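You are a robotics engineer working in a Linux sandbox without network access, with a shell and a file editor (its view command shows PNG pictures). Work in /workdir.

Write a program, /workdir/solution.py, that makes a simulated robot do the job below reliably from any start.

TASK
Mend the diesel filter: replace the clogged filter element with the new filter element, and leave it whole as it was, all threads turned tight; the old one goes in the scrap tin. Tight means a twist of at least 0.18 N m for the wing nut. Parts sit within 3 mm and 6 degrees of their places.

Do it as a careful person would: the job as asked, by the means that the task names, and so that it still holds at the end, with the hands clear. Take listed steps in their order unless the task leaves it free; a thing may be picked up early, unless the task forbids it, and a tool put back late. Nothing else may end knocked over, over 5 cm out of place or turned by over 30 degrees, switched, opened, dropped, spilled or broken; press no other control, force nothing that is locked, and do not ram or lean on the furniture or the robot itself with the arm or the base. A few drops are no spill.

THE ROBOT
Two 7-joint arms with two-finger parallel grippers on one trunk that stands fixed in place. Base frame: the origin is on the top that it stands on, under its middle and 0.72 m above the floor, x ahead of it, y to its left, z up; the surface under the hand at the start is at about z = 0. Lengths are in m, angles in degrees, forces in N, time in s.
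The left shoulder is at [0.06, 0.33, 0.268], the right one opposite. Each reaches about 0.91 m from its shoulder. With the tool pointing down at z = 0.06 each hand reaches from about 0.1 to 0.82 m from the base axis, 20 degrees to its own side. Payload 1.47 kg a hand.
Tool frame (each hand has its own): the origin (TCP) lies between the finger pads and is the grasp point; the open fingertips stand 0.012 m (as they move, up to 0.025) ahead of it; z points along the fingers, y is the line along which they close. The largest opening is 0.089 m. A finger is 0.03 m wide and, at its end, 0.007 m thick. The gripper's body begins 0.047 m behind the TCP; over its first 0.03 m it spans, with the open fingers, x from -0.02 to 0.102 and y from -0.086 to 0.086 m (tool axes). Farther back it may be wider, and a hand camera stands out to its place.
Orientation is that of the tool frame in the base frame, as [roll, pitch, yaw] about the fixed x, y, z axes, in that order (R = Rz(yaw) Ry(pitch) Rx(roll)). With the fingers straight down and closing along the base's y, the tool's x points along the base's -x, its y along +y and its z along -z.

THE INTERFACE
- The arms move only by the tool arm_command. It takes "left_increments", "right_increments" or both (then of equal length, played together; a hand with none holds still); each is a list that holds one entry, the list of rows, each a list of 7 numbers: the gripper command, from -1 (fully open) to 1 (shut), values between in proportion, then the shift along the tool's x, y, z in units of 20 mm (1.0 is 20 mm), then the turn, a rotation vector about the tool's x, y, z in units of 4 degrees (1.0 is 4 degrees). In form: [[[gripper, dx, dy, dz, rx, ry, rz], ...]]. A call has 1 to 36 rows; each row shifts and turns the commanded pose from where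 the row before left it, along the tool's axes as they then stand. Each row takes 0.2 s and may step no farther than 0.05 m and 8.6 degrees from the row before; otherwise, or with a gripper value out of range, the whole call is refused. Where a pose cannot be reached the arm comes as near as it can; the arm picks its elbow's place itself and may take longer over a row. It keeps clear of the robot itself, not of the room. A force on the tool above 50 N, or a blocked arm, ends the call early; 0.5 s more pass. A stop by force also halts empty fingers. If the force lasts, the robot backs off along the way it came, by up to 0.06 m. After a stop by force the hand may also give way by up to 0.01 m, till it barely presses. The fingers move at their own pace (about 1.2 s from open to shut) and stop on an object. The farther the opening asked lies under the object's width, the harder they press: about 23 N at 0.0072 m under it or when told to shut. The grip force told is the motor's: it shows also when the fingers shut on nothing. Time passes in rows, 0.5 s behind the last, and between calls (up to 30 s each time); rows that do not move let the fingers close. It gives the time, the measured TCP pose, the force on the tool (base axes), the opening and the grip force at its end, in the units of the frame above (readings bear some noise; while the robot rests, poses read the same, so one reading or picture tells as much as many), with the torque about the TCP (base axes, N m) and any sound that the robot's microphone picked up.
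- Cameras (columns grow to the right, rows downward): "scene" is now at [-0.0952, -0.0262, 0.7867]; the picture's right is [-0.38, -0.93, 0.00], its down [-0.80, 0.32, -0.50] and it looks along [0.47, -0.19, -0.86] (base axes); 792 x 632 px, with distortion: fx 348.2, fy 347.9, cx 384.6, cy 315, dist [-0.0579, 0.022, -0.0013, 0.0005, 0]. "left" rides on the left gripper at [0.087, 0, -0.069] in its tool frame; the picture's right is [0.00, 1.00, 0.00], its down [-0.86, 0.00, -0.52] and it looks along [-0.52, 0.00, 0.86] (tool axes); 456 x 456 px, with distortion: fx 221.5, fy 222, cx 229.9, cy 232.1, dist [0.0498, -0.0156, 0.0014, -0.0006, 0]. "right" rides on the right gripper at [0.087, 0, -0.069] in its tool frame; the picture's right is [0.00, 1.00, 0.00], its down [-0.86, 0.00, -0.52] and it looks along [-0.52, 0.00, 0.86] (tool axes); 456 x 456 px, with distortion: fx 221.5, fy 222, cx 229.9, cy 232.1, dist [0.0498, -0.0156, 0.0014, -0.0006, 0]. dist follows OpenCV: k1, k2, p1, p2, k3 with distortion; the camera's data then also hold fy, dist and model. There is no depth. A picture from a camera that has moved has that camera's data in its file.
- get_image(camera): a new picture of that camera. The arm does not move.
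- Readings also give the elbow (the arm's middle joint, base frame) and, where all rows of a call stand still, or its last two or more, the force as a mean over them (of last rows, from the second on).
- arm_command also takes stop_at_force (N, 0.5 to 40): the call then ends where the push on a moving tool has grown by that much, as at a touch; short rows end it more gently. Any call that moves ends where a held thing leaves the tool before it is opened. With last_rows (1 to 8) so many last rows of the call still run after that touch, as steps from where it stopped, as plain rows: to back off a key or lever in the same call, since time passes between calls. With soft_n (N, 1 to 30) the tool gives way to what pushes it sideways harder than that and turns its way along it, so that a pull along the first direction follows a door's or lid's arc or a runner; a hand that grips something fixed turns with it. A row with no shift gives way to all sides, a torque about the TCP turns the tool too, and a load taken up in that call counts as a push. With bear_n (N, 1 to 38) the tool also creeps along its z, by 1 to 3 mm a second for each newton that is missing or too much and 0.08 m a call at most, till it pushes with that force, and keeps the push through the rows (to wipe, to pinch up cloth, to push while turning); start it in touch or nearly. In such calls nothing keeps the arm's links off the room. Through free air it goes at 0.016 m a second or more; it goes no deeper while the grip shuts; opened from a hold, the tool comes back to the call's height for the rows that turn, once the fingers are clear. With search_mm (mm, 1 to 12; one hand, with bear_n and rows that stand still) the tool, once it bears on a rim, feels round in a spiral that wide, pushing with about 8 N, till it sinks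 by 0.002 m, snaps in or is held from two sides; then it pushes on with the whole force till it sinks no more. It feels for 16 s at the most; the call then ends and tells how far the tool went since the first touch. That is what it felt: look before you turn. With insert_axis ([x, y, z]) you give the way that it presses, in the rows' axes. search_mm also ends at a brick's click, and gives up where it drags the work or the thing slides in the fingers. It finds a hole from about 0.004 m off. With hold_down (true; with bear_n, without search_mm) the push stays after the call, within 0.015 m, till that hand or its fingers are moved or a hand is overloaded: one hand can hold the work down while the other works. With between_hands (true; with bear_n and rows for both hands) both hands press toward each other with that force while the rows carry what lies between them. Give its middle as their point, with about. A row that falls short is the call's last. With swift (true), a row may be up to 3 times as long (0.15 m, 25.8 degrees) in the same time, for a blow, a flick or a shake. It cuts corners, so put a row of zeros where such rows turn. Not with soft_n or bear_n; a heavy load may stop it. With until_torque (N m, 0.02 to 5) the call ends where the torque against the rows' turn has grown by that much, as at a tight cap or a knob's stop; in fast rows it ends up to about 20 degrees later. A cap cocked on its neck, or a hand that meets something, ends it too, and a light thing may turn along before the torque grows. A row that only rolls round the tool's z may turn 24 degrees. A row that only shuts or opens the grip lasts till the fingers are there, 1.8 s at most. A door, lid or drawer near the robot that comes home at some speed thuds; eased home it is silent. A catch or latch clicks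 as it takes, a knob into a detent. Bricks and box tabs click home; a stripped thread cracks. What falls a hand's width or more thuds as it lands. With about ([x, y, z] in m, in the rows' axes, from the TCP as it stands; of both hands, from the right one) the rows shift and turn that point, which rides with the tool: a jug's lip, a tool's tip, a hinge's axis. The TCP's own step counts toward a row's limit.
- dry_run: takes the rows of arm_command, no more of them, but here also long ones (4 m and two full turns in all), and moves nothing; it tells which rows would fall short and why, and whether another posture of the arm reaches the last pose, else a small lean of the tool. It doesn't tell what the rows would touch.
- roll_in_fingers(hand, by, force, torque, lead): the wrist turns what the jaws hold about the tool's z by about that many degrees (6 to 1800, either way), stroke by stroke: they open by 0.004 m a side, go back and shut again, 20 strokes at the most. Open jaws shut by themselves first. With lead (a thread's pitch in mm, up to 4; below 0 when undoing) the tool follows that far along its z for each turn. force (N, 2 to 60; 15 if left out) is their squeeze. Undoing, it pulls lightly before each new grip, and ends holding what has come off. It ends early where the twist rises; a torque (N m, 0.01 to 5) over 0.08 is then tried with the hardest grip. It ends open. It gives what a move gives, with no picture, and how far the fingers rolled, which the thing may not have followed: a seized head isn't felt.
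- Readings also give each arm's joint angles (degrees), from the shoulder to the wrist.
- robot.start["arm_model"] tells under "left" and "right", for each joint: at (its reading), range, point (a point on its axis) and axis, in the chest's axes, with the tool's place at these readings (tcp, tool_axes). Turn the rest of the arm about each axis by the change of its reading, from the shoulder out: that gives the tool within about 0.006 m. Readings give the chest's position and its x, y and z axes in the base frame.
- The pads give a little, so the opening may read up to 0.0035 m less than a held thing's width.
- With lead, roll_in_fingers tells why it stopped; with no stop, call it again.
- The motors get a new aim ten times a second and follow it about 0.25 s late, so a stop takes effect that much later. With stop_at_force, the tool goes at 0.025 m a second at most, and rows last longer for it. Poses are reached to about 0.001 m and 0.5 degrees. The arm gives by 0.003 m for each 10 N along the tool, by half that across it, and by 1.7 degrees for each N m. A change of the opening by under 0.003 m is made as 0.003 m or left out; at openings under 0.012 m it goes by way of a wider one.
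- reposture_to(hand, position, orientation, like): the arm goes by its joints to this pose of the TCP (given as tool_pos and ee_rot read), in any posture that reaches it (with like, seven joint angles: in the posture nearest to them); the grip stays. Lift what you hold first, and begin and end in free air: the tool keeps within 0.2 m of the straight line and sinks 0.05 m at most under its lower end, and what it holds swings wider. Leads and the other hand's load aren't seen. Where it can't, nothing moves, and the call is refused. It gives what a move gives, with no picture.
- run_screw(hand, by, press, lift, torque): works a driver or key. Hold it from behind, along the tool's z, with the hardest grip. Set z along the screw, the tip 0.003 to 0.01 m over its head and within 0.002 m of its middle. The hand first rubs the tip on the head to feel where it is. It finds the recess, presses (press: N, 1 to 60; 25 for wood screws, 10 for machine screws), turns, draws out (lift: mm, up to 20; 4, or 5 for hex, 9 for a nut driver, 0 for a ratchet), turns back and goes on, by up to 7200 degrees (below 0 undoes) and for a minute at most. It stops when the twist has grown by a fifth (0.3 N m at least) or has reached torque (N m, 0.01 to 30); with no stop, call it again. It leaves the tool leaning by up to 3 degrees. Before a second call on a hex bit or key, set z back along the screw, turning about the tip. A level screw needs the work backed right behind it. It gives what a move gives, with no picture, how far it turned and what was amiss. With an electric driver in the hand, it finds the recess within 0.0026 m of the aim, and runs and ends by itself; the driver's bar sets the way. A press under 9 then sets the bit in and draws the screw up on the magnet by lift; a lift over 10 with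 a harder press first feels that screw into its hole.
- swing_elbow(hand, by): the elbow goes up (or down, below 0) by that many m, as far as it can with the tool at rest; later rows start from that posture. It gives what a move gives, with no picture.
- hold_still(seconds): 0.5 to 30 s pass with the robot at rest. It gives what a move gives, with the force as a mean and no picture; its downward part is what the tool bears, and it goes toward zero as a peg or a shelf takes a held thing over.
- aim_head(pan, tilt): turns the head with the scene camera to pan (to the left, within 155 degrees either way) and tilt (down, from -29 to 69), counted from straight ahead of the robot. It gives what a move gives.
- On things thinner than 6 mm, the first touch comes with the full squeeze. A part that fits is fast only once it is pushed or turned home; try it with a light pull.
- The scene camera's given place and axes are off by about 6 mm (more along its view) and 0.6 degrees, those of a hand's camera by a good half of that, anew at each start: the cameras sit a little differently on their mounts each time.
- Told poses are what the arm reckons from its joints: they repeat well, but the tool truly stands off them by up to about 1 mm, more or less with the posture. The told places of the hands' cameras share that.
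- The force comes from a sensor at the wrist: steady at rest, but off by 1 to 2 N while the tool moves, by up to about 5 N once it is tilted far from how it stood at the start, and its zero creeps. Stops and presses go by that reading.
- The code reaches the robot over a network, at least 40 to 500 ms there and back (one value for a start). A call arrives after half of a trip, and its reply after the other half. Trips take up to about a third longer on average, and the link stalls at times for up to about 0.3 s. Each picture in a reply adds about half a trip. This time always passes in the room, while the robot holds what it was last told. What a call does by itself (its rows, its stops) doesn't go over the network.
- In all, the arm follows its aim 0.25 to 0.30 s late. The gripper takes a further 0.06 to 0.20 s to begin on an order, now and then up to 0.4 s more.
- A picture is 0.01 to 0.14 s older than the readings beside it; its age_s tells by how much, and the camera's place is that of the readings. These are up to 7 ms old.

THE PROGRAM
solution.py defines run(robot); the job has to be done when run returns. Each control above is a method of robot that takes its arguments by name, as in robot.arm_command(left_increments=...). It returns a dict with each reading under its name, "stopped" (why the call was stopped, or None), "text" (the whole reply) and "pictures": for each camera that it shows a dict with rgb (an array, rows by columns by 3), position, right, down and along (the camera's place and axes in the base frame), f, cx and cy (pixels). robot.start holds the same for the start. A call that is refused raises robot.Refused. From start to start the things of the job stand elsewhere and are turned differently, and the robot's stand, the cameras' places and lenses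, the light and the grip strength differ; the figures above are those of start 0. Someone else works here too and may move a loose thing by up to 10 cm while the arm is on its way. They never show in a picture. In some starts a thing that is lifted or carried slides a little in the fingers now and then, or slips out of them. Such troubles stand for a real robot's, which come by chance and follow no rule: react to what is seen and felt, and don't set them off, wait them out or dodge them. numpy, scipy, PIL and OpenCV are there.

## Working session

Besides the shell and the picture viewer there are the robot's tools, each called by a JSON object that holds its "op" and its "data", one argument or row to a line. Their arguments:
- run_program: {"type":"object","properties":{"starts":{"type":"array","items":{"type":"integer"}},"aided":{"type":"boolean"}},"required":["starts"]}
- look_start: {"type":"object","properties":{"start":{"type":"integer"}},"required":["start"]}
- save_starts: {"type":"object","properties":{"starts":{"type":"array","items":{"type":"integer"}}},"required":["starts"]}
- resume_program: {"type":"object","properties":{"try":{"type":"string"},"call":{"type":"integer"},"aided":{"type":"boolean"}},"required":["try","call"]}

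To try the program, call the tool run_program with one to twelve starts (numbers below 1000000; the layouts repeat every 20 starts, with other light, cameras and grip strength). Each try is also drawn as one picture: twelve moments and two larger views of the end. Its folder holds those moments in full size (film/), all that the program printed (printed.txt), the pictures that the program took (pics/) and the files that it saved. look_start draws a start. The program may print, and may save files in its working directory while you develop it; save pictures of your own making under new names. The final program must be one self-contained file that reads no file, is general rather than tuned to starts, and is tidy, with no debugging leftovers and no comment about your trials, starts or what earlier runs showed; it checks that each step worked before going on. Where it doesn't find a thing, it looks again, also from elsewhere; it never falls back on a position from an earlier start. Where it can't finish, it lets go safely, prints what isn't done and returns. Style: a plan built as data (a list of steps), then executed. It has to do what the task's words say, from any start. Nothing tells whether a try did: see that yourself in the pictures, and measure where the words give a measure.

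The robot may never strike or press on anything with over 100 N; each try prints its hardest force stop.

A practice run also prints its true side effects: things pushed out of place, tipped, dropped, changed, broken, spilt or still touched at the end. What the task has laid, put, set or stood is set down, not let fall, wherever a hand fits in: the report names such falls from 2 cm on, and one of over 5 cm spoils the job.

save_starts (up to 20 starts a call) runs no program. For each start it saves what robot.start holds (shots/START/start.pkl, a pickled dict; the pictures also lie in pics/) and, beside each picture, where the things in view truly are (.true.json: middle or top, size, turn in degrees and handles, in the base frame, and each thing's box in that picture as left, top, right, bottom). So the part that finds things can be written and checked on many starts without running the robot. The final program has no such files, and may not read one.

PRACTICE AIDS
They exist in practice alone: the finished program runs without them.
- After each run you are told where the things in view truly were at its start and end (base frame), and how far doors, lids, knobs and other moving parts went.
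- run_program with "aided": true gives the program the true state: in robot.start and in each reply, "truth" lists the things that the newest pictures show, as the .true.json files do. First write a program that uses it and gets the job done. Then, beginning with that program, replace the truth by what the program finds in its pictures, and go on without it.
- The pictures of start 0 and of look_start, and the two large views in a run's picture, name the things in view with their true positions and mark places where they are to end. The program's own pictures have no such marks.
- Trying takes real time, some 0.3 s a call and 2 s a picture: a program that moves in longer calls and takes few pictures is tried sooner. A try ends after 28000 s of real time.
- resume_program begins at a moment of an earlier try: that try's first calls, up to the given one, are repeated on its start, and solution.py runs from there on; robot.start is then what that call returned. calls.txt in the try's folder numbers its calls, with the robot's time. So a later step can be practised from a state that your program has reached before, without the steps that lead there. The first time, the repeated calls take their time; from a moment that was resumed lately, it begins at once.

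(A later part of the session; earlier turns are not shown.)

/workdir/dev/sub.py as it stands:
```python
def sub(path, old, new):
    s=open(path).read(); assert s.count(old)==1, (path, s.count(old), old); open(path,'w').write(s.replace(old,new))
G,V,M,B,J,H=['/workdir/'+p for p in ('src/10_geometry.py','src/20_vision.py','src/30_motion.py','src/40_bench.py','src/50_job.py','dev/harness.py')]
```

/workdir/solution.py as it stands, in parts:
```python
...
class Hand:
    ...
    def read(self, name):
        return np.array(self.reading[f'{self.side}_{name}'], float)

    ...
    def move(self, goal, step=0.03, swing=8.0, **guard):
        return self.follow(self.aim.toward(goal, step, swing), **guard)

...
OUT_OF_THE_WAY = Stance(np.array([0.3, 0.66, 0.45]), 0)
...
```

{"op": "run_program", "data": {
  "starts": [657,678,343,500,364,301],
  "aided": true
}}

```text
start 657: the program ran to its end; ended at 6 s after 4 calls; force stops 0; side effects: none; picture: runs/036_start657/film.png
truly, at the start (base frame, m): new filter element middle [0.544, -0.063, 0.025], turned 86.0 degrees; filter cover middle [0.35, 0.141, 0.106], turned -90.0 degrees; copper washer middle [0.35, 0.141, 0.143], turned -90.0 degrees; wing nut middle [0.35, 0.141, 0.157], turned -90.0 degrees; scrap tin middle [0.29, -0.034, 0.033], turned -90.0 degrees; big nut middle [0.519, 0.421, 0.009], turned -70.0 degrees; thin short bolt middle [0.528, 0.405, 0.009], turned 105.0 degrees; thick short bolt middle [0.502, 0.369, 0.011], turned 67.0 degrees; big nut middle [0.545, 0.427, 0.009], turned -90.0 degrees; small nut middle [0.526, 0.387, 0.007], turned -30.0 degrees; small nut middle [0.542, 0.376, 0.007], turned -50.0 degrees; ball stud middle [0.594, 0.412, 0.016], turned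 to -0.0 degrees (shut 0.0, open 22.0); flat washer middle [0.553, 0.393, 0.005], turned -90.0 degrees; bolt nut middle [0.611, 0.47, 0.012], turned -94.0 degrees; ball joint middle [0.63, 0.397, 0.014], turned 122.0 degrees; long bright bolt middle [0.638, 0.444, 0.013], turned 86.0 degrees
truly, at the end (base frame, m): new filter element middle [0.544, -0.063, 0.025], turned 86.0 degrees; filter cover middle [0.35, 0.141, 0.106], turned -90.0 degrees; copper washer middle [0.35, 0.141, 0.143], turned -90.0 degrees; wing nut middle [0.35, 0.141, 0.157], turned -90.0 degrees; scrap tin middle [0.29, -0.034, 0.033], turned -90.0 degrees; rubber seal middle [0.313, -0.159, 0.033], turned -90.0 degrees; rubber seal middle [0.371, -0.159, 0.033], turned -90.0 degrees; rubber seal middle [0.255, -0.159, 0.033], turned -90.0 degrees; rubber seal middle [0.429, -0.159, 0.033], turned -90.0 degrees; filter board middle [0.35, 0.066, 0.008], turned -90.0 degrees; dust ring middle [0.313, -0.239, 0.033], turned -90.0 degrees; dust ring middle [0.371, -0.239, 0.033], turned -90.0 degrees; dust ring middle [0.255, -0.239, 0.033], turned -90.0 degrees; filter body middle [0.35, 0.141, 0.084], turned -90.0 degrees; dust ring middle [0.429, -0.239, 0.033], turned -90.0 degrees; lorry joint cross middle [0.33, -0.386, 0.094], turned -90.0 degrees
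truly, parts that move: ball stud turns from 0 (shut) to 22 (open) degrees: -0 at the start, -0 to -0 on the way, -0 at the end
[0.474, 0.4362, 0.3226] [0.0871, 0.3202, 0.5639] -> [0.0869, 0.3189, 0.5642] [0.2991, 0.6597, 0.4501] [-90.1, -10.9, 30.5, 89.9, 5.6, 99.5, 120.9] time_s: 3.6

start 678: the program ran to its end; ended at 4 s after 4 calls; force stops 0; side effects: none; picture: runs/036_start678/film.png
truly, at the start (base frame, m): new filter element middle [0.452, 0.013, 0.05], turned -66.0 degrees; filter cover middle [0.35, 0.191, 0.106], turned -90.0 degrees; copper washer middle [0.35, 0.191, 0.143], turned -90.0 degrees; wing nut middle [0.35, 0.191, 0.157], turned -90.0 degrees; scrap tin middle [0.235, 0.022, 0.033], turned 98.0 degrees; rubber seal middle [0.429, -0.109, 0.033], turned -90.0 degrees; rubber seal middle [0.371, -0.109, 0.033], turned -90.0 degrees; dust ring middle [0.429, -0.189, 0.033], turned -90.0 degrees; rubber seal middle [0.313, -0.109, 0.033], turned -90.0 degrees; dust ring middle [0.371, -0.189, 0.033], turned -90.0 degrees; dust ring middle [0.313, -0.189, 0.033], turned -90.0 degrees; rubber seal middle [0.255, -0.109, 0.033], turned -90.0 degrees; filter board middle [0.35, 0.116, 0.008], turned -90.0 degrees; filter body middle [0.35, 0.191, 0.084], turned -90.0 degrees; pebble middle [0.654, -0.116, 0.004], turned -71.0 degrees; dust ring middle [0.255, -0.189, 0.033], turned -90.0 degrees
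truly, at the end (base frame, m): new filter element middle [0.452, 0.013, 0.05], turned -66.0 degrees; filter cover middle [0.35, 0.191, 0.106], turned -90.0 degrees; copper washer middle [0.35, 0.191, 0.143], turned -90.0 degrees; wing nut middle [0.35, 0.191, 0.157], turned -90.0 degrees; scrap tin middle [0.235, 0.022, 0.033], turned 98.0 degrees; rubber seal middle [0.429, -0.109, 0.033], turned -90.0 degrees; rubber seal middle [0.371, -0.109, 0.033], turned -90.0 degrees; dust ring middle [0.429, -0.189, 0.033], turned -90.0 degrees; rubber seal middle [0.313, -0.109, 0.033], turned -90.0 degrees; dust ring middle [0.371, -0.189, 0.033], turned -90.0 degrees; dust ring middle [0.313, -0.189, 0.033], turned -90.0 degrees; filter board middle [0.35, 0.116, 0.008], turned -90.0 degrees; filter body middle [0.35, 0.191, 0.084], turned -90.0 degrees; pebble middle [0.654, -0.116, 0.004], turned -71.0 degrees; pebble middle [0.65, -0.177, 0.005], turned 53.0 degrees; lorry joint cross middle [0.33, -0.336, 0.094], turned -90.0 degrees
[0.41, 0.453, 0.4174] [0.0758, 0.3261, 0.5651] -> [0.0758, 0.3261, 0.5651] [0.2995, 0.6598, 0.4495] [-75.2, -9.7, 18.1, 90.0, 3.1, 99.1, 123.1] time_s: 2.9

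start 343: the program ran to its end; ended at 4 s after 2 calls; force stops 0; side effects: none; picture: runs/036_start343/film.png
truly, at the start (base frame, m): new filter element middle [0.564, -0.033, 0.026], turned -104.0 degrees; filter cover middle [0.35, 0.141, 0.106], turned -90.0 degrees; copper washer middle [0.35, 0.141, 0.143], turned -90.0 degrees; wing nut middle [0.35, 0.141, 0.157], turned -90.0 degrees; scrap tin middle [0.251, -0.037, 0.033], turned 30.0 degrees; rubber seal middle [0.429, -0.159, 0.033], turned -90.0 degrees; filter body middle [0.35, 0.141, 0.084], turned -90.0 degrees; rubber seal middle [0.371, -0.159, 0.033], turned -90.0 degrees; filter board middle [0.35, 0.066, 0.008], turned -90.0 degrees; rubber seal middle [0.313, -0.159, 0.033], turned -90.0 degrees; thick short bolt middle [0.502, 0.369, 0.011], turned 67.0 degrees; dust ring middle [0.429, -0.239, 0.033], turned -90.0 degrees; dust ring middle [0.371, -0.239, 0.033], turned -90.0 degrees; small nut middle [0.526, 0.387, 0.007], turned -30.0 degrees; thin short bolt middle [0.528, 0.405, 0.009], turned 105.0 degrees; rubber seal middle [0.255, -0.159, 0.033], turned -90.0 degrees
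truly, at the end (base frame, m): new filter element middle [0.564, -0.033, 0.026], turned -104.0 degrees; filter cover middle [0.35, 0.141, 0.106], turned -90.0 degrees; copper washer middle [0.35, 0.141, 0.143], turned -90.0 degrees; wing nut middle [0.35, 0.141, 0.157], turned -90.0 degrees; scrap tin middle [0.251, -0.037, 0.033], turned 30.0 degrees; rubber seal middle [0.429, -0.159, 0.033], turned -90.0 degrees; rubber seal middle [0.371, -0.159, 0.033], turned -90.0 degrees; filter board middle [0.35, 0.066, 0.008], turned -90.0 degrees; filter body middle [0.35, 0.141, 0.084], turned -90.0 degrees; rubber seal middle [0.313, -0.159, 0.033], turned -90.0 degrees; dust ring middle [0.429, -0.239, 0.033], turned -90.0 degrees; dust ring middle [0.371, -0.239, 0.033], turned -90.0 degrees; rubber seal middle [0.255, -0.159, 0.033], turned -90.0 degrees; dust ring middle [0.313, -0.239, 0.033], turned -90.0 degrees; pebble middle [0.654, -0.166, 0.004], turned -71.0 degrees; dust ring middle [0.255, -0.239, 0.033], turned -90.0 degrees
[0.3706, 0.2763, 0.357] [0.0719, 0.6029, 0.386] -> [0.072, 0.603, 0.3871] [0.3001, 0.66, 0.4499] [87.2, -75.3, -28.6, 80.4, -76.4, 151.6, -175.6] time_s: 4.0

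start 500: the program ran to its end; ended at 6 s after 2 calls; force stops 0; side effects: none; picture: runs/036_start500/film.png
truly, at the start (base frame, m): new filter element middle [0.406, -0.204, 0.05], turned 57.0 degrees; filter cover middle [0.3, -0.009, 0.106], turned -90.0 degrees; copper washer middle [0.3, -0.009, 0.143], turned -90.0 degrees; wing nut middle [0.3, -0.009, 0.157], turned -90.0 degrees; scrap tin middle [0.24, -0.184, 0.033], turned -90.0 degrees; rubber seal middle [0.379, -0.309, 0.033], turned -90.0 degrees; rubber seal middle [0.321, -0.309, 0.033], turned -90.0 degrees; dust ring middle [0.379, -0.389, 0.033], turned -90.0 degrees; rubber seal middle [0.263, -0.309, 0.033], turned -90.0 degrees; dust ring middle [0.321, -0.389, 0.033], turned -90.0 degrees; dust ring middle [0.263, -0.389, 0.033], turned -90.0 degrees; rubber seal middle [0.205, -0.309, 0.033], turned -90.0 degrees; dust ring middle [0.205, -0.389, 0.033], turned -90.0 degrees; lorry joint cross middle [0.28, -0.536, 0.094], turned -90.0 degrees; small nut middle [0.492, 0.226, 0.007], turned -50.0 degrees; thick short bolt middle [0.452, 0.219, 0.011], turned 67.0 degrees
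truly, at the end (base frame, m): new filter element middle [0.406, -0.204, 0.05], turned 57.0 degrees; filter cover middle [0.3, -0.009, 0.106], turned -90.0 degrees; copper washer middle [0.3, -0.009, 0.143], turned -90.0 degrees; wing nut middle [0.3, -0.009, 0.157], turned -90.0 degrees; scrap tin middle [0.24, -0.184, 0.033], turned -90.0 degrees; rubber seal middle [0.379, -0.309, 0.033], turned -90.0 degrees; rubber seal middle [0.321, -0.309, 0.033], turned -90.0 degrees; dust ring middle [0.379, -0.389, 0.033], turned -90.0 degrees; rubber seal middle [0.263, -0.309, 0.033], turned -90.0 degrees; dust ring middle [0.321, -0.389, 0.033], turned -90.0 degrees; dust ring middle [0.263, -0.389, 0.033], turned -90.0 degrees; rubber seal middle [0.205, -0.309, 0.033], turned -90.0 degrees; wash basin middle [0.551, 0.7, 0.169], turned -90.0 degrees; dust ring middle [0.205, -0.389, 0.033], turned -90.0 degrees; lorry joint cross middle [0.28, -0.536, 0.094], turned -90.0 degrees; engine mount middle [0.599, 0.703, 0.173], turned 120.0 degrees
[0.5196, 0.0804, 0.3789] [0.0722, 0.6019, 0.3868] -> [0.0719, 0.6027, 0.3871] [0.2989, 0.6594, 0.4512] [87.3, -75.3, -28.3, 80.7, -76.6, 151.9, -175.4] time_s: 5.8

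start 364: the program ran to its end; ended at 5 s after 4 calls; force stops 0; side effects: none; picture: runs/036_start364/film.png
truly, at the start (base frame, m): new filter element middle [0.558, 0.027, 0.025], turned 84.0 degrees; filter cover middle [0.35, 0.191, 0.106], turned -90.0 degrees; copper washer middle [0.35, 0.191, 0.143], turned -90.0 degrees; wing nut middle [0.35, 0.191, 0.157], turned -90.0 degrees; scrap tin middle [0.305, 0.016, 0.033], turned -107.0 degrees; rubber seal middle [0.429, -0.109, 0.033], turned -90.0 degrees; rubber seal middle [0.371, -0.109, 0.033], turned -90.0 degrees; thick short bolt middle [0.502, 0.419, 0.011], turned 67.0 degrees; big nut middle [0.519, 0.471, 0.009], turned -70.0 degrees; thin short bolt middle [0.528, 0.455, 0.009], turned 105.0 degrees; small nut middle [0.526, 0.437, 0.007], turned -30.0 degrees; big nut middle [0.545, 0.477, 0.009], turned -90.0 degrees; rubber seal middle [0.313, -0.109, 0.033], turned -90.0 degrees; dust ring middle [0.429, -0.189, 0.033], turned -90.0 degrees; small nut middle [0.542, 0.426, 0.007], turned -50.0 degrees; flat washer middle [0.553, 0.443, 0.005], turned -90.0 degrees
truly, at the end (base frame, m): new filter element middle [0.558, 0.027, 0.025], turned 84.0 degrees; filter cover middle [0.35, 0.191, 0.106], turned -90.0 degrees; copper washer middle [0.35, 0.191, 0.143], turned -90.0 degrees; wing nut middle [0.35, 0.191, 0.157], turned -90.0 degrees; scrap tin middle [0.305, 0.016, 0.033], turned -107.0 degrees; rubber seal middle [0.429, -0.109, 0.033], turned -90.0 degrees; rubber seal middle [0.371, -0.109, 0.033], turned -90.0 degrees; rubber seal middle [0.313, -0.109, 0.033], turned -90.0 degrees; dust ring middle [0.429, -0.189, 0.033], turned -90.0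 degrees; dust ring middle [0.371, -0.189, 0.033], turned -90.0 degrees; filter board middle [0.35, 0.116, 0.008], turned -90.0 degrees; filter body middle [0.35, 0.191, 0.084], turned -90.0 degrees; dust ring middle [0.313, -0.189, 0.033], turned -90.0 degrees; pebble middle [0.654, -0.116, 0.004], turned -71.0 degrees; leaflet middle [0.791, -0.08, 0.133], turned -93.0 degrees; pebble middle [0.65, -0.177, 0.005], turned 53.0 degrees
[0.4345, 0.4848, 0.3408] [0.0789, 0.3239, 0.5652] -> [0.0789, 0.3239, 0.5652] [0.2998, 0.6603, 0.4497] [-80.3, -9.9, 22.5, 89.9, 3.8, 99.2, 122.5] time_s: 3.1

start 301: the program ran to its end; ended at 5 s after 2 calls; force stops 0; side effects: none; picture: runs/036_start301/film.png
truly, at the start (base frame, m): new filter element middle [0.514, -0.031, 0.025], turned -86.0 degrees; filter cover middle [0.3, 0.141, 0.106], turned -90.0 degrees; copper washer middle [0.3, 0.141, 0.143], turned -90.0 degrees; wing nut middle [0.3, 0.141, 0.157], turned -90.0 degrees; scrap tin middle [0.143, -0.044, 0.028], turned 94.0 degrees; rubber seal middle [0.379, -0.159, 0.033], turned -90.0 degrees; rubber seal middle [0.321, -0.159, 0.033], turned -90.0 degrees; rubber seal middle [0.263, -0.159, 0.033], turned -90.0 degrees; filter board middle [0.3, 0.066, 0.008], turned -90.0 degrees; dust ring middle [0.379, -0.239, 0.033], turned -90.0 degrees; dust ring middle [0.321, -0.239, 0.033], turned -90.0 degrees; filter body middle [0.3, 0.141, 0.084], turned -90.0 degrees; rubber seal middle [0.205, -0.159, 0.033], turned -90.0 degrees; dust ring middle [0.263, -0.239, 0.033], turned -90.0 degrees; dust ring middle [0.205, -0.239, 0.033], turned -90.0 degrees; pebble middle [0.604, -0.166, 0.004], turned -71.0 degrees
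truly, at the end (base frame, m): new filter element middle [0.514, -0.031, 0.025], turned -86.0 degrees; filter cover middle [0.3, 0.141, 0.106], turned -90.0 degrees; copper washer middle [0.3, 0.141, 0.143], turned -90.0 degrees; wing nut middle [0.3, 0.141, 0.157], turned -90.0 degrees; scrap tin middle [0.143, -0.044, 0.028], turned 94.0 degrees; rubber seal middle [0.379, -0.159, 0.033], turned -90.0 degrees; rubber seal middle [0.321, -0.159, 0.033], turned -90.0 degrees; rubber seal middle [0.263, -0.159, 0.033], turned -90.0 degrees; filter board middle [0.3, 0.066, 0.008], turned -90.0 degrees; dust ring middle [0.379, -0.239, 0.033], turned -90.0 degrees; dust ring middle [0.321, -0.239, 0.033], turned -90.0 degrees; filter body middle [0.3, 0.141, 0.084], turned -90.0 degrees; rubber seal middle [0.205, -0.159, 0.033], turned -90.0 degrees; dust ring middle [0.263, -0.239, 0.033], turned -90.0 degrees; dust ring middle [0.205, -0.239, 0.033], turned -90.0 degrees; pebble middle [0.604, -0.166, 0.004], turned -71.0 degrees
[0.313, 0.236, 0.4142] [0.0719, 0.6022, 0.3881] -> [0.0719, 0.6022, 0.3881] [0.2996, 0.6598, 0.4512] [87.2, -75.1, -28.6, 80.3, -76.5, 151.7, -175.5] time_s: 5.1
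```

```bash
cd /workdir && cat build.sh && grep -n "make_room" -A14 src/50_job.py | head -70 && grep -n "OUT_OF_THE_WAY" src/*.py
```

```text
#!/bin/bash
# usage: build.sh [dev [drops]]
cd /workdir; cat src/[0-9]*.py > solution.py
if [ "$1" = dev ]; then sed "s/^DROPS = 0/DROPS = ${2:-0}/" dev/harness.py >> solution.py; fi
python3 -m pyflakes solution.py 2>/dev/null; python3 -c "exec(open('/workdir/solution.py').read())" && wc -l solution.py
102:    def make_room(self):
103-        """Parks the left hand far enough out that its elbow, raised, stands over its own shoulder."""
104-        self.left.move(OUT_OF_THE_WAY, step=0.04)
105-        with suppress(self.robot.Refused):
106-            self.robot.swing_elbow(hand='left', by=0.2)
107-
108-    # -------- looking
109-
110-    def look_from(self, stance):
111-        self.travel(stance)
112-        return self.hand.look()
113-
114-    def survey(self, stations):
115-        """Views of the bench from those stations that the arm reaches."""
116-        stances = [Stance(at(self.bench.board.middle, 0) + place, yaw) for *place, yaw in stations]
--
661:    ('park the left arm', Job.make_room),
662-    ('find the filter', Job.find_filter),
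663-    ('measure where the filter stands', Job.measure),
664-    ('find the scrap tin', Job.locate, 'tin'),
665-    ('find the new element', Job.locate, 'new'),
666-    ('have the scrap tin stand firm', Job.steady_tin),
667-    ('note how the bench looks', Job.take_stock),
668-    ('have the new element stand ready', Job.clear, 'new'),
669-    ('undo the wing nut and set it aside', Job.clear, 'nut'),
670-    ('set the copper washer aside', Job.clear, 'washer'),
671-    ('set the cover aside', Job.clear, 'cover'),
672-    ('set the pressure plate aside', Job.clear, 'plate'),
673-    ('put the clogged element in the scrap tin', Job.scrap, 'old'),
674-    ('fit the new element', Job.fit, 'new'),
675-    ('fit the pressure plate', Job.fit, 'plate'),
src/50_job.py:29:OUT_OF_THE_WAY = Stance(np.array([0.3, 0.66, 0.45]), 0)
src/50_job.py:104:        self.left.move(OUT_OF_THE_WAY, step=0.04)
```

```bash
cd /workdir && python3 - <<'E'
exec(open('/workdir/dev/sub.py').read())
sub(J,'''        """Parks the left hand far enough out that its elbow, raised, stands over its own shoulder."""
        self.left.move(OUT_OF_THE_WAY, step=0.04)
        with suppress(self.robot.Refused):
            self.robot.swing_elbow(hand='left', by=0.2)
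''','''        """Parks the left hand far out on its own side, so that its elbow is out of the right arm's way."""
        self.left.move(OUT_OF_THE_WAY, step=0.04)
''')
E
grep -n suppress src/*.py; ./build.sh; awk 'length>120' solution.py | wc -l; diff final_v2.py solution.py
```

```text
src/10_geometry.py:8:from contextlib import suppress
src/50_job.py:81:            with suppress(self.robot.Refused):
src/50_job.py:94:        with suppress(Trouble):
src/50_job.py:96:        with suppress(Trouble):
src/50_job.py:202:                with suppress(Shortfall):
src/50_job.py:637:        with suppress(Trouble, self.robot.Refused):
1874 solution.py
0
875a876
>     bars: tuple = (0.425, 0.31)    # the share of its edges that has to show: at first, and if it shows nowhere else
890c891
<     'nut': Kind('wing nut', NUT, ('steel',), NUT_ATTITUDES, 0.130, 0.038, rights=30, period=180),
---
>     'nut': Kind('wing nut', NUT, ('steel',), NUT_ATTITUDES, 0.130, 0.038, rights=30, period=180, bars=(0.3, 0.25)),
1203,1204c1204
< # Shares of a thing's edges that have to show: where it is expected, where it is sought, and if it shows nowhere else.
< CONFIRMED, FOUND, LIKELY = 0.37, 0.425, 0.31
---
> CONFIRMED = 0.37    # the share of a thing's edges that has to show where it is expected
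1214c1214
< OUT_OF_THE_WAY = Stance(np.array([0.25, 0.52, 0.42]), 0)
---
> OUT_OF_THE_WAY = Stance(np.array([0.3, 0.66, 0.45]), 0)
1286a1287,1290
>     def make_room(self):
>         """Parks the left hand far out on its own side, so that its elbow is out of the right arm's way."""
>         self.left.move(OUT_OF_THE_WAY, step=0.04)
> 
1300d1303
<         self.left.move(OUT_OF_THE_WAY, step=0.04)
1390c1393
<     def inspect(self, name, place, floors=LOW_FLOORS, half=0.03, enough=FOUND):
---
>     def inspect(self, name, place, floors=LOW_FLOORS, half=0.03, lenient=False):
1405c1408
<         if sighting.trust - sighting.luck < enough or sighting.extent < 200 or sighting.oddness == 1:
---
>         if sighting.trust - sighting.luck < kind.bars[lenient] or sighting.extent < 200 or sighting.oddness == 1:
1455c1458
<         if not any(self.inspect(name, *place, enough=LIKELY) for place in tried):
---
>         if not any(self.inspect(name, *place, lenient=True) for place in tried):
1840a1844
>     ('park the left arm', Job.make_room),
```

```bash
cd /workdir && cat src/50_job.py
```

```text
# ---------------------------------------------------------------- the job

STACK = ('old', 'plate', 'cover', 'washer', 'nut')      # as the filter is found, from the bottom up
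TALLEST = BOARD.height + BODY.height + NUT.height       # nothing on the board can stand higher
PITCH = 1.5 * MM
ALOFT = 0.35                                            # at this height the hand may swing about
TIGHT = 0.23                                            # N m; the filter body itself turns at not much more

# Slacks: the doubt in a pose, in m along and radians about the base axes.
LEVEL = np.array([0.004, 0.004, 0.0001, 0.001, 0.001, 0.15])
STILL = np.array([0.001, 0.001, 0.0001, 0.001, 0.001, 0.02])
ROUGH = np.array([0.02, 0.02, 0.0004, 0.001, 0.001, 0.1])
HELD = np.array([0.001, 0.0005, 0.0001, 0.002, 0.002, 0.02])
SLID = np.array([0.003, 0.0005, 0.003, 0.005, 0.05, 0.02])
SEATED = np.array([0.0002, 0.0002, 0.004, 0.03, 0.03, 0.02])

CONFIRMED = 0.37    # the share of a thing's edges that has to show where it is expected

# Where the hand looks from: x, y, z and yaw. First in the base frame, then from the board's middle.
LOOKOUTS = ((0.38, 0.05, 0.38, 0), (0.33, -0.05, 0.38, -90), (0.27, 0.05, 0.38, -180),
            (0.5, -0.2, 0.38, 0), (0.4, 0.2, 0.38, -30))
STATIONS = ((0.2, 0, 0.38, 0), (0.02, 0, 0.38, 0), (0, -0.125, 0.38, -90), (-0.06, 0, 0.38, -180))
FAR_STATIONS = ((0.1, 0.15, 0.36, -230), (-0.1, -0.2, 0.36, -150), (0.1, -0.3, 0.36, -60), (0.2, 0.12, 0.36, 20))
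# The views round the filter: yaw, lean, height, and how far back from the stud.
ROUND = ((-180, 0, 0.3, 0), (-180, 0, 0.2, 0), (-90, 0, 0.2, 0), (0, 0, 0.3, 0), (0, -25, 0.215, 0.03), (0, 0, 0.2, 0))
SIDES = ((-0.03, 0.07, 0), (0.06, 0, 0), (-0.03, -0.07, 0))      # the views round any other place
OUT_OF_THE_WAY = Stance(np.array([0.3, 0.66, 0.45]), 0)

# The heights at which a loose thing may rest: on the bench, and, counted from its seat, on the filter.
LOW_FLOORS, PERCHES = (0, 0.005, 0.01, 0.015, 0.021, 0.027), np.arange(-0.021, 0.05, 0.007)

# Where a hole is sought (mm) if it isn't found at the first try; a held part is less sure along x.
FEELING = np.array([(0, 0), (1.1, 0), (-1.1, 0), (0, 1), (0, -1), (2.2, 0), (-2.2, 0), (1.1, 1), (-1.1, -1)]) * MM


class Job:
    """The steps of the plan, and the skills that they are made of. The right hand does the work."""

    def __init__(self, robot):
        self.robot, self.hand, self.left, self.bench = robot, Hand(robot, 'right'), Hand(robot, 'left'), Bench()
        self.held = self.load = None    # the name of the part in the hand, and that part in the tool's frame
        self.width = 0.0                # the opening at which the jaws last closed on a part
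        self.tare = 0.0                 # the upward force that the empty hand reads
        self.lost = {}                  # for a thing that has to be sought, where it was last
        self.failures = []              # the grips that have failed since the last one that held
        self.views = self.stock = None  # the latest survey, while it holds; an early one and what was known then

    # -------- getting about

    def route(self, start, goal, load=None):
        """Up, across and down: the corners of a way that passes over everything."""
        top = max([0 if load else TALLEST] + [thing.points[:, 2].max() for thing in self.bench.others()])
        points = np.vstack([hand_hull(0), load.points]) if load else hand_hull(0)
        level = top + 0.015 - min(np.min(points @ start.but(lean=lean).pose.axes[2])
                                  for lean in np.linspace(start.lean, goal.lean, 5))
        return [start.at_height(max(level, start.position[2])), goal.at_height(max(level, goal.position[2])), goal]

    def glide(self, goal):
        """Goes straight to the stance through free air; if the arm falls short, it comes back."""
        hand, start = self.hand, self.hand.aim
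        if goal.gap(start.pose) > MM or abs(goal.yaw - start.yaw) > 1 or goal.opening != start.opening:
            try:
                hand.move(goal, step=0.025 if self.load else 0.04)
            except Shortfall:
                hand.move(start)
                raise
            hand.reckon()
            self.check_load()

    def travel(self, goal):
        """Goes to the stance over everything, and on the way mends the arm's posture if need be."""
        hand = self.hand
        up, across, goal = self.route(hand.aim, goal.but(opening=0) if self.load else goal, self.load)
        self.glide(up)
        self.glide(across)
        aloft = across.at_height(max(across.position[2], ALOFT))
        if hand.cramp > 60 and hand.reaches([aloft]):
            self.glide(aloft)
            with suppress(self.robot.Refused):
                hand.reposture(aloft)
        self.glide(goal)

    def reachable(self, goals, start=None, load=None):
        """The first of the goals that the arm can get to, by way of the start if there is one."""
        hand = self.hand
        lead, start = (self.route(hand.aim, start), start) if start else ([], hand.aim)
        return next((goal for goal in islice(goals, 16) if hand.reaches(lead + self.route(start, goal, load))), None)

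    def go_home(self):
        """Goes up over the board, and into the usual posture if the arm has lost it."""
        hand, home = self.hand, Stance(at(self.bench.board.middle, ALOFT), -90, opening=0 if self.load else FULLY_OPEN)
        with suppress(Trouble):
            hand.move(hand.aim.at_height(max(hand.aim.position[2], ALOFT)))
        with suppress(Trouble):
            if hand.reaches([home]):
                self.glide(home)
        if hand.cramp > 30 or hand.miss(home) > 8 * MM:
            hand.reposture(home)

    def make_room(self):
        """Parks the left hand far out on its own side, so that its elbow is out of the right arm's way."""
        self.left.move(OUT_OF_THE_WAY, step=0.04)

    # -------- looking

    def look_from(self, stance):
        self.travel(stance)
        return self.hand.look()

    def survey(self, stations):
        """Views of the bench from those stations that the arm reaches."""
        stances = [Stance(at(self.bench.board.middle, 0) + place, yaw) for *place, yaw in stations]
        return [self.look_from(stance) for stance in stances if self.reachable([stance])]

    def find_filter(self):
        """Finds the filter by its painted cover, and the board under it."""
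        bench, steel, lid = self.bench, KINDS['body'].materials, BOARD.height + KINDS['cover'].seat
        for *place, yaw in LOOKOUTS:
            views = [self.look_from(Stance(np.array(place), yaw))]
            for lead in leads(COVER, ('paint',), views, at(place, lid + 0.04))[0][:6]:
                covers = scan(COVER, ('paint',), views, patch(lead, 0.04, 0.003), [np.eye(3)], [lid], 2)
                cover = settle(covers, ('paint',), views, [], LEVEL, 0)
                bodies = scan(BODY, steel, views, patch(cover.thing.middle, 0.006, 0.003), STANDING, [BOARD.height], 2)
                body = settle(bodies, steel, views, [cover.thing], LEVEL, 0)
                if min(cover.edges, body.edges) > 0.45:
                    boards = [Thing(BOARD, body.thing.pose @ Pose((x, 0, -BOARD.height))) for x in (0.075, -0.075)]
                    bench.board = settle(boards, ('wood',), views, [body.thing, cover.thing], ROUGH, 0).thing
                    bench.things = {'body': body.thing}
                    bench.things.update({name: bench.seat(name) for name in STACK})
                    return
        raise Trouble('the filter is not to be seen')

    def recalibrate(self, views, names):
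        """Fits the camera's mount, the board and these parts of the filter to the views; gives the parts."""
        bench = self.bench
        *parts, board = calibrate(self.hand.mount, views, [*map(bench.things.get, names), bench.board],
                                  [ROUGH] * len(names) + [ROUGH + [0, 0, 0.003, 0, 0, 0]])
        bench.board = upright(BOARD, board.middle, 0, board.pose.yaw)
        bench.note('body', bench.levelled('body', parts[0]))
        for view in (*self.views, *views):
            view.refresh()
        return parts

    def measure(self):
        """Surveys the bench and goes round the filter, to learn just where it stands and how the camera sits."""
        bench = self.bench
        self.views = self.survey(STATIONS)
        balance(self.hand.mount, self.views, bench.board, bench.others())
        self.recalibrate(self.views, ('body', 'cover'))
        close = [self.look_from(Stance(at(bench.stud_top, z) + turn('z', yaw)[:, 0] * back, yaw, lean))
                 for yaw, lean, z, back in ROUND]
        self.recalibrate(close, ('body', 'cover'))
        z = bench.seat('nut').pose.origin[2]
        bench.things['nut'], = scan(NUT, ('steel',), close, patch(bench.stud_top, 0.002, 0.001), STANDING, [z], 1)
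        body, cover, nut = self.recalibrate(close, ('body', 'cover', 'nut'))
        if judge(body, ('steel',), close, [cover]).edges < 0.4:
            raise Trouble('the pictures of the filter do not agree')
        bench.things['nut'] = upright(NUT, bench.stud_top, z, nut.pose.yaw)

    def take_stock(self):
        """Keeps a survey of the bench, against which a part that gets lost will stand out."""
        self.views = self.views or self.survey(STATIONS)
        self.stock = self.views, dict(self.bench.things)

    def in_the_way(self, name, views):
        """All that may hide the thing in these views."""
        return self.bench.others(name) + [self.load.carried(view.tool) for view in views if self.load]

    def sighted(self, name, view, slack=LEVEL):
        """Whether the view shows the thing about where it is thought to be; notes just where."""
        kind, thing, others = KINDS[name], self.bench.things[name], self.in_the_way(name, [view])
        if kind.round and thing.pose.tilt < UPRIGHT:
            slack = slack * [1, 1, 1, 1, 1, 0.001]
        sighting = settle([thing], kind.materials, [view], others, slack, rounds=int(name != 'body'))
        if sighting.trust > CONFIRMED:
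            self.bench.note(name, sighting.thing)
        return sighting.trust > CONFIRMED

    def forget(self, name, shift=0):
        """Notes that the thing has to be sought anew, first at that shift from where it was."""
        self.lost[name] = self.bench.things.pop(name).middle + shift

    def confirm(self, name, view, slack=LEVEL):
        if not self.sighted(name, view, slack):
            if name != 'body':
                self.forget(name)
            else:
                self.inspect(name, self.bench.stud_top, [BOARD.height], 0.12)
            raise Trouble(f'the {KINDS[name].title} is not where it was')

    def look_round(self, place, z):
        """Views of a place from three sides and as nearly above it as the arm gets; none if it doesn't get there."""
        hand, away = self.hand, heading(self.bench.stud_top - place)
        inward = unit(at(self.bench.board.middle - place, 0))
        yaws = sorted(windings(0, 45), key=lambda yaw: abs(wrapped(yaw - away)) + 0.1 * abs(yaw - hand.aim.yaw))
        for back, yaw in product((0, 0.06, 0.12), yaws):
            stances = [Stance(at(place, z) + back * inward + turn('z', yaw) @ side, yaw) for side in SIDES]
            way = [corner for leg in zip([hand.aim, *stances], stances) for corner in self.route(*leg, self.load)]
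            if back * inward @ turn('z', yaw)[:, 0] < 0.03 and hand.reaches(way):
                with suppress(Shortfall):
                    return [self.look_from(stance) for stance in stances]
                self.go_home()
                break
        return []

    def inspect(self, name, place, floors=LOW_FLOORS, half=0.03, lenient=False):
        """Takes a close look at a place; True if the thing is there, in whatever way it lies."""
        bench, kind = self.bench, KINDS[name]
        far_out = np.clip(bench.board.distance(at(place, 0.007)) - 0.1, 0, 0.11)
        hang = self.load.points[:, 2].max() if self.load else 0
        views = self.look_round(place, 0.2 + max(0.4 * max(floors), half - 0.03, far_out, hang))
        if not views:
            return False
        others = self.in_the_way(name, views)
        starts = scan(kind.shape, kind.materials, views, patch(place, half, 0.0025), kind.attitudes, floors)
        if kind.seat and length((place - bench.stud_top)[:2]) < half:
            ways = [np.eye(3)] if kind.round else STANDING
            heights = bench.seat(name).pose.origin[2] + np.arange(0, 0.009, 0.002)
            starts += scan(kind.shape, kind.materials, views, patch(bench.stud_top, MM, MM), ways, heights, 1)
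        sighting = settle(starts, kind.materials, views, others, oddness=bench.oddness if kind.seat else None)
        if sighting.trust - sighting.luck < kind.bars[lenient] or sighting.extent < 200 or sighting.oddness == 1:
            return False
        thing = sighting.thing
        if kind.either_end and thing.pose.tilt > 90:
            thing = centred(kind.shape, thing.middle, thing.pose.axes @ turn('x', 180))
        if thing.pose.tilt < (UPRIGHT if name != 'tin' else 3):
            thing = adjust([bench.levelled(name, thing)], [LEVEL], views, others)[0]
        bench.note(name, bench.grounded(thing))
        return True

    def places(self, name, views, earlier):
        """Where the views suggest that the thing may be, the likeliest first, with the floors to try there."""
        bench, kind = self.bench, KINDS[name]
        if name == 'tin':
            spots = patch(bench.board.middle, 0.22, 0.005)
            tins = scan(TIN, kind.materials, views, spots, kind.attitudes, (0, 0.008, BOARD.height), 3)
            return [(tin.middle, LOW_FLOORS) for tin in tins]
        around, found = at(bench.board.middle, 0.008 + 0.45 * kind.shape.height), []
        if earlier:
            now, then = ([thing for key, thing in known.items() if key != 'body']
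                         for known in (bench.things, earlier[1]))
            points, heats = leads(kind.shape, kind.materials, views, around, now, bench.board, (earlier[0], then))
            found = [(point, LOW_FLOORS) for point in points[heats > 0.08][:6]]
            if 'tin' in bench.things:
                found.insert(int(np.sum(heats[:3] > 0.15)), (bench.things['tin'].middle, LOW_FLOORS, 0.035))
            perches = bench.seat(name).pose.origin[2] + PERCHES
            on_filter = bench.stud_top, perches[perches < bench.stud_top[2] + 0.003], 0.04
            found.insert(int(np.sum(heats[:1] > 0.25)), on_filter)
        points = leads(kind.shape, kind.materials[:1], views, around, bench.others(), bench.board)[0]
        points = [point for point in points[:3] if all(length(point - other) > 0.03 for other, *_ in found)]
        return found + [(point, LOW_FLOORS) for point in points]

    def search(self, name):
        """The places to try for a thing: where it was last, what a survey suggests, and what a wider one does."""
< truncated lines 257-358 >
...  raise Trouble(f'something is in the way of the {KINDS[self.held].title}')
        self.let_go(self.load.carried(goal.pose))

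    def moves(self, name):
        """Pairs of a grip and a landing on the board that bring the part nearer to standing free, the best first."""
        bench, tried = self.bench, set()
        plain = self.plain_grip(name)
        for grip, lean in [(plain, 0)] if plain else bench.turnings(name, bench.things[name]):
            if (grip.yaw, grip.lean) not in tried and len(tried) < 40 and (plain or not self.has_failed(grip)):
                tried.add((grip.yaw, grip.lean))
                if grip is plain or self.reachable([grip]):
                    load = bench.things[name].carried(grip.pose.inverse())
                    goal = self.reachable(bench.on_board(name, load, grip.but(lean=lean)), grip, load)
                    if goal:
                        yield grip, goal

    def drag(self, name):
        """Draws a low part out of a tight place with the fingertips on its top; False if there is no way to."""
        hand = self.hand
        for touch, shift in self.bench.drags(name)[:16]:
            if self.reachable([touch.shifted(shift)], touch):
                self.travel(touch.shifted(0.015 * UP))
                self.forget(name, 0.7 * shift)
                self.views = None
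                if hand.feel_down(touch.position[2] - 0.005, 0.002, 2.5) < 0.01:
                    hand.move(hand.aim.shifted(-1.5 * MM * UP))
                    hand.move(hand.aim.shifted(shift), 0.004)
                self.go_home()
                return True
        return False

    def clear(self, name):
        """Brings the part to stand upright and free, where it can be taken from above."""
        for _ in range(8):
            self.locate(name)
            if self.bench.stands(name) and self.plain_grip(name):
                return
            grip, goal = next(self.moves(name), (None, None))
            if not grip or len(self.failures) > 2:
                self.failures.clear()
                if self.drag(name):
                    continue
            if not grip:
                self.forget(name)
                raise Trouble(f'there is no way to get at the {KINDS[name].title}')
            self.grasp(name, grip)
            self.lift(name)
            self.set_down(goal)
            if grip.lean or goal.lean:
                self.go_home()
            if grip.lean or goal.lean or not self.sighted(name, self.hand.look()):
                self.inspect(name, self.bench.things.pop(name).middle)
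        raise Trouble(f'the {KINDS[name].title} will not stand')

    def take(self, name):
        """Takes the part upright from above."""
        self.locate(name)
        if not self.bench.threaded(name):
            self.clear(name)
        grip = self.plain_grip(name)
        if not grip:
            raise Trouble(f'the {KINDS[name].title} is out of reach')
        self.grasp(name, grip)
        self.lift(name)

    # -------- the wing nut

    def twist(self, yaw, **guard):
        """Turns the nut till the hand is at that yaw, following the thread."""
        aim = self.hand.aim
        goal = Stance(aim.position + PITCH * (yaw - aim.yaw) / 360 * UP, yaw, opening=0)
        return self.hand.move(goal, swing=15, **guard)

    def regrip(self, yaw):
        """Lets go of the wings, swings back to that yaw, and takes them again."""
        wide = self.hand.aim.but(opening=2 * NUT.radius + 0.009)
        self.hand.follow([wide, *wide.toward(wide.but(yaw=yaw), swing=23), wide.but(yaw=yaw, opening=0)])
        if not self.holds():
            self.forget('nut')
            raise Trouble('the jaws did not close on the wings')

    def thread_holds(self):
        """Whether the nut withstands a light pull; if not, it stays lifted off the stud."""
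        hand, start = self.hand, self.hand.aim
        for rise in (2.2 * MM, 3.6 * MM, 5 * MM):
            hand.follow([start.shifted(rise * UP)] * 5)
            if self.tare - hand.read('force')[2] > 2.5:
                return hand.move(start)
        return False

    def note_nut(self):
        """Notes the nut as standing on the stud's axis, where the jaws have it."""
        aim = self.hand.aim
        self.bench.things['nut'] = upright(NUT, self.bench.stud_top, aim.position[2] - KINDS['nut'].hold, aim.yaw)

    def unscrew(self):
        """Undoes the nut by half turns, till it comes away."""
        for _ in range(20):
            self.twist(0)
            if not self.thread_holds():
                self.note_nut()
                return
            self.regrip(-180)
        raise Trouble('the wing nut does not come off')

    def start_thread(self):
        """Sets the held nut on the stud and gives it half a turn; True if the thread has caught."""
        hand, load = self.hand, self.load
        touch = self.bench.stud_top[2] + load.pose.origin[2]
        hand.move(hand.aim.at_height(touch + 0.006), 0.005)
        if not 0.2 * MM < hand.feel_down(touch - 0.005, 0.001, 3) < 0.01:
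            return False
        self.check_load()
        self.held = self.load = None
        self.bench.things['nut'] = upright(NUT, self.bench.stud_top, self.bench.stud_top[2] - PITCH / 2)
        self.twist(-180)
        if self.thread_holds():
            hand.set_jaws(0.02)
            return True
        self.held, self.load = 'nut', load
        del self.bench.things['nut']
        return False

    def tighten(self):
        """Runs the nut down by half turns, then draws it tight in small steps, reading the torque at rest."""
        hand = self.hand
        if not self.bench.threaded('nut'):
            self.fit('nut')
        hand.rest(1)
        zero = hand.read('torque')[2]
        self.grasp('nut', *best_first(self.bench.plain_grips('nut', self.bench.things['nut'])))
        for _ in range(20):
            if not self.twist(-180, until_torque=0.1):
                break
            self.regrip(0)
        torques = [0.0]
        while torques[-1] < TIGHT and len(torques) < 11:
            self.twist(hand.aim.yaw - 2.5)
            hand.rest()
            torques.append(hand.read('torque')[2] - zero)
        self.note_nut()
        hand.set_jaws(0.03)
        if max(torques) < 0.2:
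            raise Trouble('the wing nut is not tight yet')
        if not self.sits('nut'):
            self.clear('nut')
            raise Trouble('the wing nut jammed before it was down')
        print(f'The wing nut is turned tight with {max(torques):.2f} N m.')

    # -------- the elements and the parts over them

    def steady_tin(self):
        """Draws the tin by its wall onto the board if it hangs over the edge, from where it would slide off."""
        hand = self.hand
        self.locate('tin')
        grips, shift = self.bench.tin_grips()
        grip = self.reachable(sorted(grips, key=self.has_failed))
        if grip and len(self.failures) < 3:
            self.grasp('tin', grip)
            self.forget('tin', shift)
            hand.move(hand.aim.shifted(shift), 0.004, stop_at_force=6)
            hand.set_jaws(grip.opening)
            self.locate('tin')

    def scrap(self, name):
        """Sets the part down in the tin, standing or lying."""
        bench = self.bench
        if 'tin' in bench.things:
            self.inspect('tin', bench.things.pop('tin').middle)
        self.locate('tin')
        self.locate(name)
        lying = abs(bench.things[name].pose.tilt - 90) < 2 * UPRIGHT
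        grip = self.reachable(filterfalse(self.has_failed, bench.pinches(name))) if lying else self.plain_grip(name)
        if bench.in_tin(bench.things[name]) and (len(self.failures) > 2 or not (grip or any(self.moves(name)))):
            return
        if grip:
            self.grasp(name, grip)
            self.lift(name)
        else:
            self.take(name)
        stance, tin = self.hand.aim.but(opening=self.width + 0.012), bench.things['tin']
        goal = self.reachable(bench.into_tin(name, self.load, stance), load=self.load)
        if not goal:
            raise Trouble('there is no way into the tin')
        self.confirm('tin', self.look_from(goal.shifted(0.08 * UP)))
        self.set_down(goal.shifted(bench.things['tin'].middle - tin.middle))
        if not (self.inspect(name, bench.things.pop(name).middle) and bench.in_tin(bench.things[name])):
            raise Trouble(f'the {KINDS[name].title} is not in the tin')

    def line_up(self, offset):
        """Brings the load's hole over the stud, by what the picture shows of both."""
        hand, bench, kind = self.hand, self.bench, KINDS[self.held]

        def over_stud():
            down = Stance(np.zeros(3), 0, opening=0)
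            hole, foot = (down.pose.outward(self.load.pose.outward(z * UP)) for z in (kind.mouth, 0))
            return down.but(position=bench.stud_top + 0.015 * UP - at(hole, foot[2]))

        view = self.look_from(over_stud())
        self.confirm('body', view)
        load = self.load.carried(view.tool)
        firm, slid = (settle([load], kind.materials, [view], bench.others(), slack, 1) for slack in (HELD, SLID))
        margin = 0.02 if apart(slid.thing, firm.thing) > 3 * MM else 0.12
        sighting = slid if slid.edges > firm.edges + margin else firm
        if sighting.edges < 0.25 or sighting.thing.pose.tilt > 6:
            raise Trouble(f'the {kind.title} has shifted in the fingers')
        self.load = sighting.thing.carried(view.tool.inverse())
        hand.move(over_stud().shifted(at(offset, 0)))

    def sits(self, name):
        """Whether a look from above shows the part down on its seat."""
        bench, aim = self.bench, self.hand.aim
        view = self.look_from(Stance(at(bench.stud_top, max(aim.position[2], 0.21)), aim.yaw, opening=0.07))
        self.confirm('body', view)
        expected = Thing(KINDS[name].shape, Pose(bench.seat(name).pose.origin, bench.things[name].pose.axes))
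        self.confirm(name, view, SEATED)
        if apart(bench.things[name], expected) > 3 * MM:
            return False
        bench.things[name] = expected
        return True

    def slide_on(self):
        """Lowers the load over the stud, slowly where it may meet something; True if it came down to its seat."""
        hand, name = self.hand, self.held
        hang = self.load.pose.origin[2]
        entry, seat = self.bench.stud_top[2] - KINDS[name].mouth + hang, self.bench.seat(name).pose.origin[2] + hang
        path = [hand.aim]
        for z, step in ((entry + 0.004, 0.004), (entry - 0.004, 0.001), (seat + 0.004, 0.004), (seat - 0.005, 0.0015)):
            path += path[-1].toward(hand.aim.at_height(z), step)
        hand.follow(path[1:], stop_at_force=2.5)
        if hand.aim.position[2] > seat + 0.005:
            return False
        self.let_go(self.bench.seat(name))
        if not self.sits(name):
            raise Trouble(f'the {KINDS[name].title} does not sit right')
        return True

    def fit(self, name):
        """Puts the part on the stud: down on its seat, or, if it is the nut, with its thread started."""
        self.take(name)
        for offset in FEELING:
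            self.line_up(offset)
            if self.start_thread() if name == 'nut' else self.slide_on():
                return
        raise Trouble(f'the {KINDS[name].title} does not go onto the stud')

    def check(self):
        """Makes sure that the clogged element is still in the tin, and leaves the hand clear."""
        bench = self.bench
        self.locate('tin')
        place = bench.things.pop('old', bench.things['tin']).middle
        if not (self.inspect('old', place) and bench.in_tin(bench.things['old'])):
            self.scrap('old')
        self.go_home()

    # -------- when something has gone wrong

    def regroup(self):
        """Gets the hand up and empty; what it still holds is set down on the board."""
        hand, self.views = self.hand, None
        hand.rest(1.5)
        if self.load and not self.holds():
            self.lost[self.held], self.held, self.load = hand.pose.origin, None, None
        if not self.load and hand.aim.opening == 0:
            hand.set_jaws(min(max(hand.opening, self.width) + 0.012, FULLY_OPEN))
        stance = hand.aim.but(opening=self.width + 0.012)
        if self.bench.board:
            self.go_home()
        if self.load:
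            name = self.held
            self.locate('tin')
            goal = self.reachable(self.bench.on_board(name, self.load, stance), load=self.load)
            if not goal:
                raise Trouble(f'there is no room to set the {KINDS[name].title} down')
            self.set_down(goal, leeway=0.035)
            self.inspect(name, self.bench.things.pop(name).middle)

    def leave_off(self):
        """Lowers what the hand may still hold till it rests on something, and lets go."""
        with suppress(Trouble, self.robot.Refused):
            if self.load:
                self.hand.feel_down(0, 0.004, 3)
                self.let_go(self.load.carried(self.hand.aim.pose))

    def attempt(self, action, *arguments, tries=10):
        """Does a step, beginning it anew after each trouble or fit that comes to nothing; False if it can't be done."""
        troubled, self.failures = False, []
        for number in range(tries + 1):
            try:
                if troubled:
                    self.regroup()
                if number < tries:
                    action(self, *arguments)
                return number < tries
            except (Trouble, self.robot.Refused, ValueError, LookupError) as trouble:
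                print(f'Trouble: {trouble}')
                troubled = True
        return False


PLAN = [
    ('park the left arm', Job.make_room),
    ('find the filter', Job.find_filter),
    ('measure where the filter stands', Job.measure),
    ('find the scrap tin', Job.locate, 'tin'),
    ('find the new element', Job.locate, 'new'),
    ('have the scrap tin stand firm', Job.steady_tin),
    ('note how the bench looks', Job.take_stock),
    ('have the new element stand ready', Job.clear, 'new'),
    ('undo the wing nut and set it aside', Job.clear, 'nut'),
    ('set the copper washer aside', Job.clear, 'washer'),
    ('set the cover aside', Job.clear, 'cover'),
    ('set the pressure plate aside', Job.clear, 'plate'),
    ('put the clogged element in the scrap tin', Job.scrap, 'old'),
    ('fit the new element', Job.fit, 'new'),
    ('fit the pressure plate', Job.fit, 'plate'),
    ('fit the cover', Job.fit, 'cover'),
    ('fit the copper washer', Job.fit, 'washer'),
    ('start the wing nut on its thread', Job.fit, 'nut'),
    ('tighten the wing nut', Job.tighten),
    ('check the work', Job.check),
]


def run(robot):
    job = Job(robot)
    for number, (_, *step) in enumerate(PLAN):
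        if not job.attempt(*step):
            job.leave_off()
            print('Not done:', '; '.join(title for title, *_ in PLAN[number:]))
            return
    print('The filter is mended.')
```

```bash
cd /workdir && cp solution.py final_v3.py && rm -rf src_v3 && cp -r src src_v3 && grep -n "truth\|open(\|imwrite\|pickle\|DROPS" solution.py; tail -12 solution.py
```

```text
    ('check the work', Job.check),
]


def run(robot):
    job = Job(robot)
    for number, (_, *step) in enumerate(PLAN):
        if not job.attempt(*step):
            job.leave_off()
            print('Not done:', '; '.join(title for title, *_ in PLAN[number:]))
            return
    print('The filter is mended.')
```

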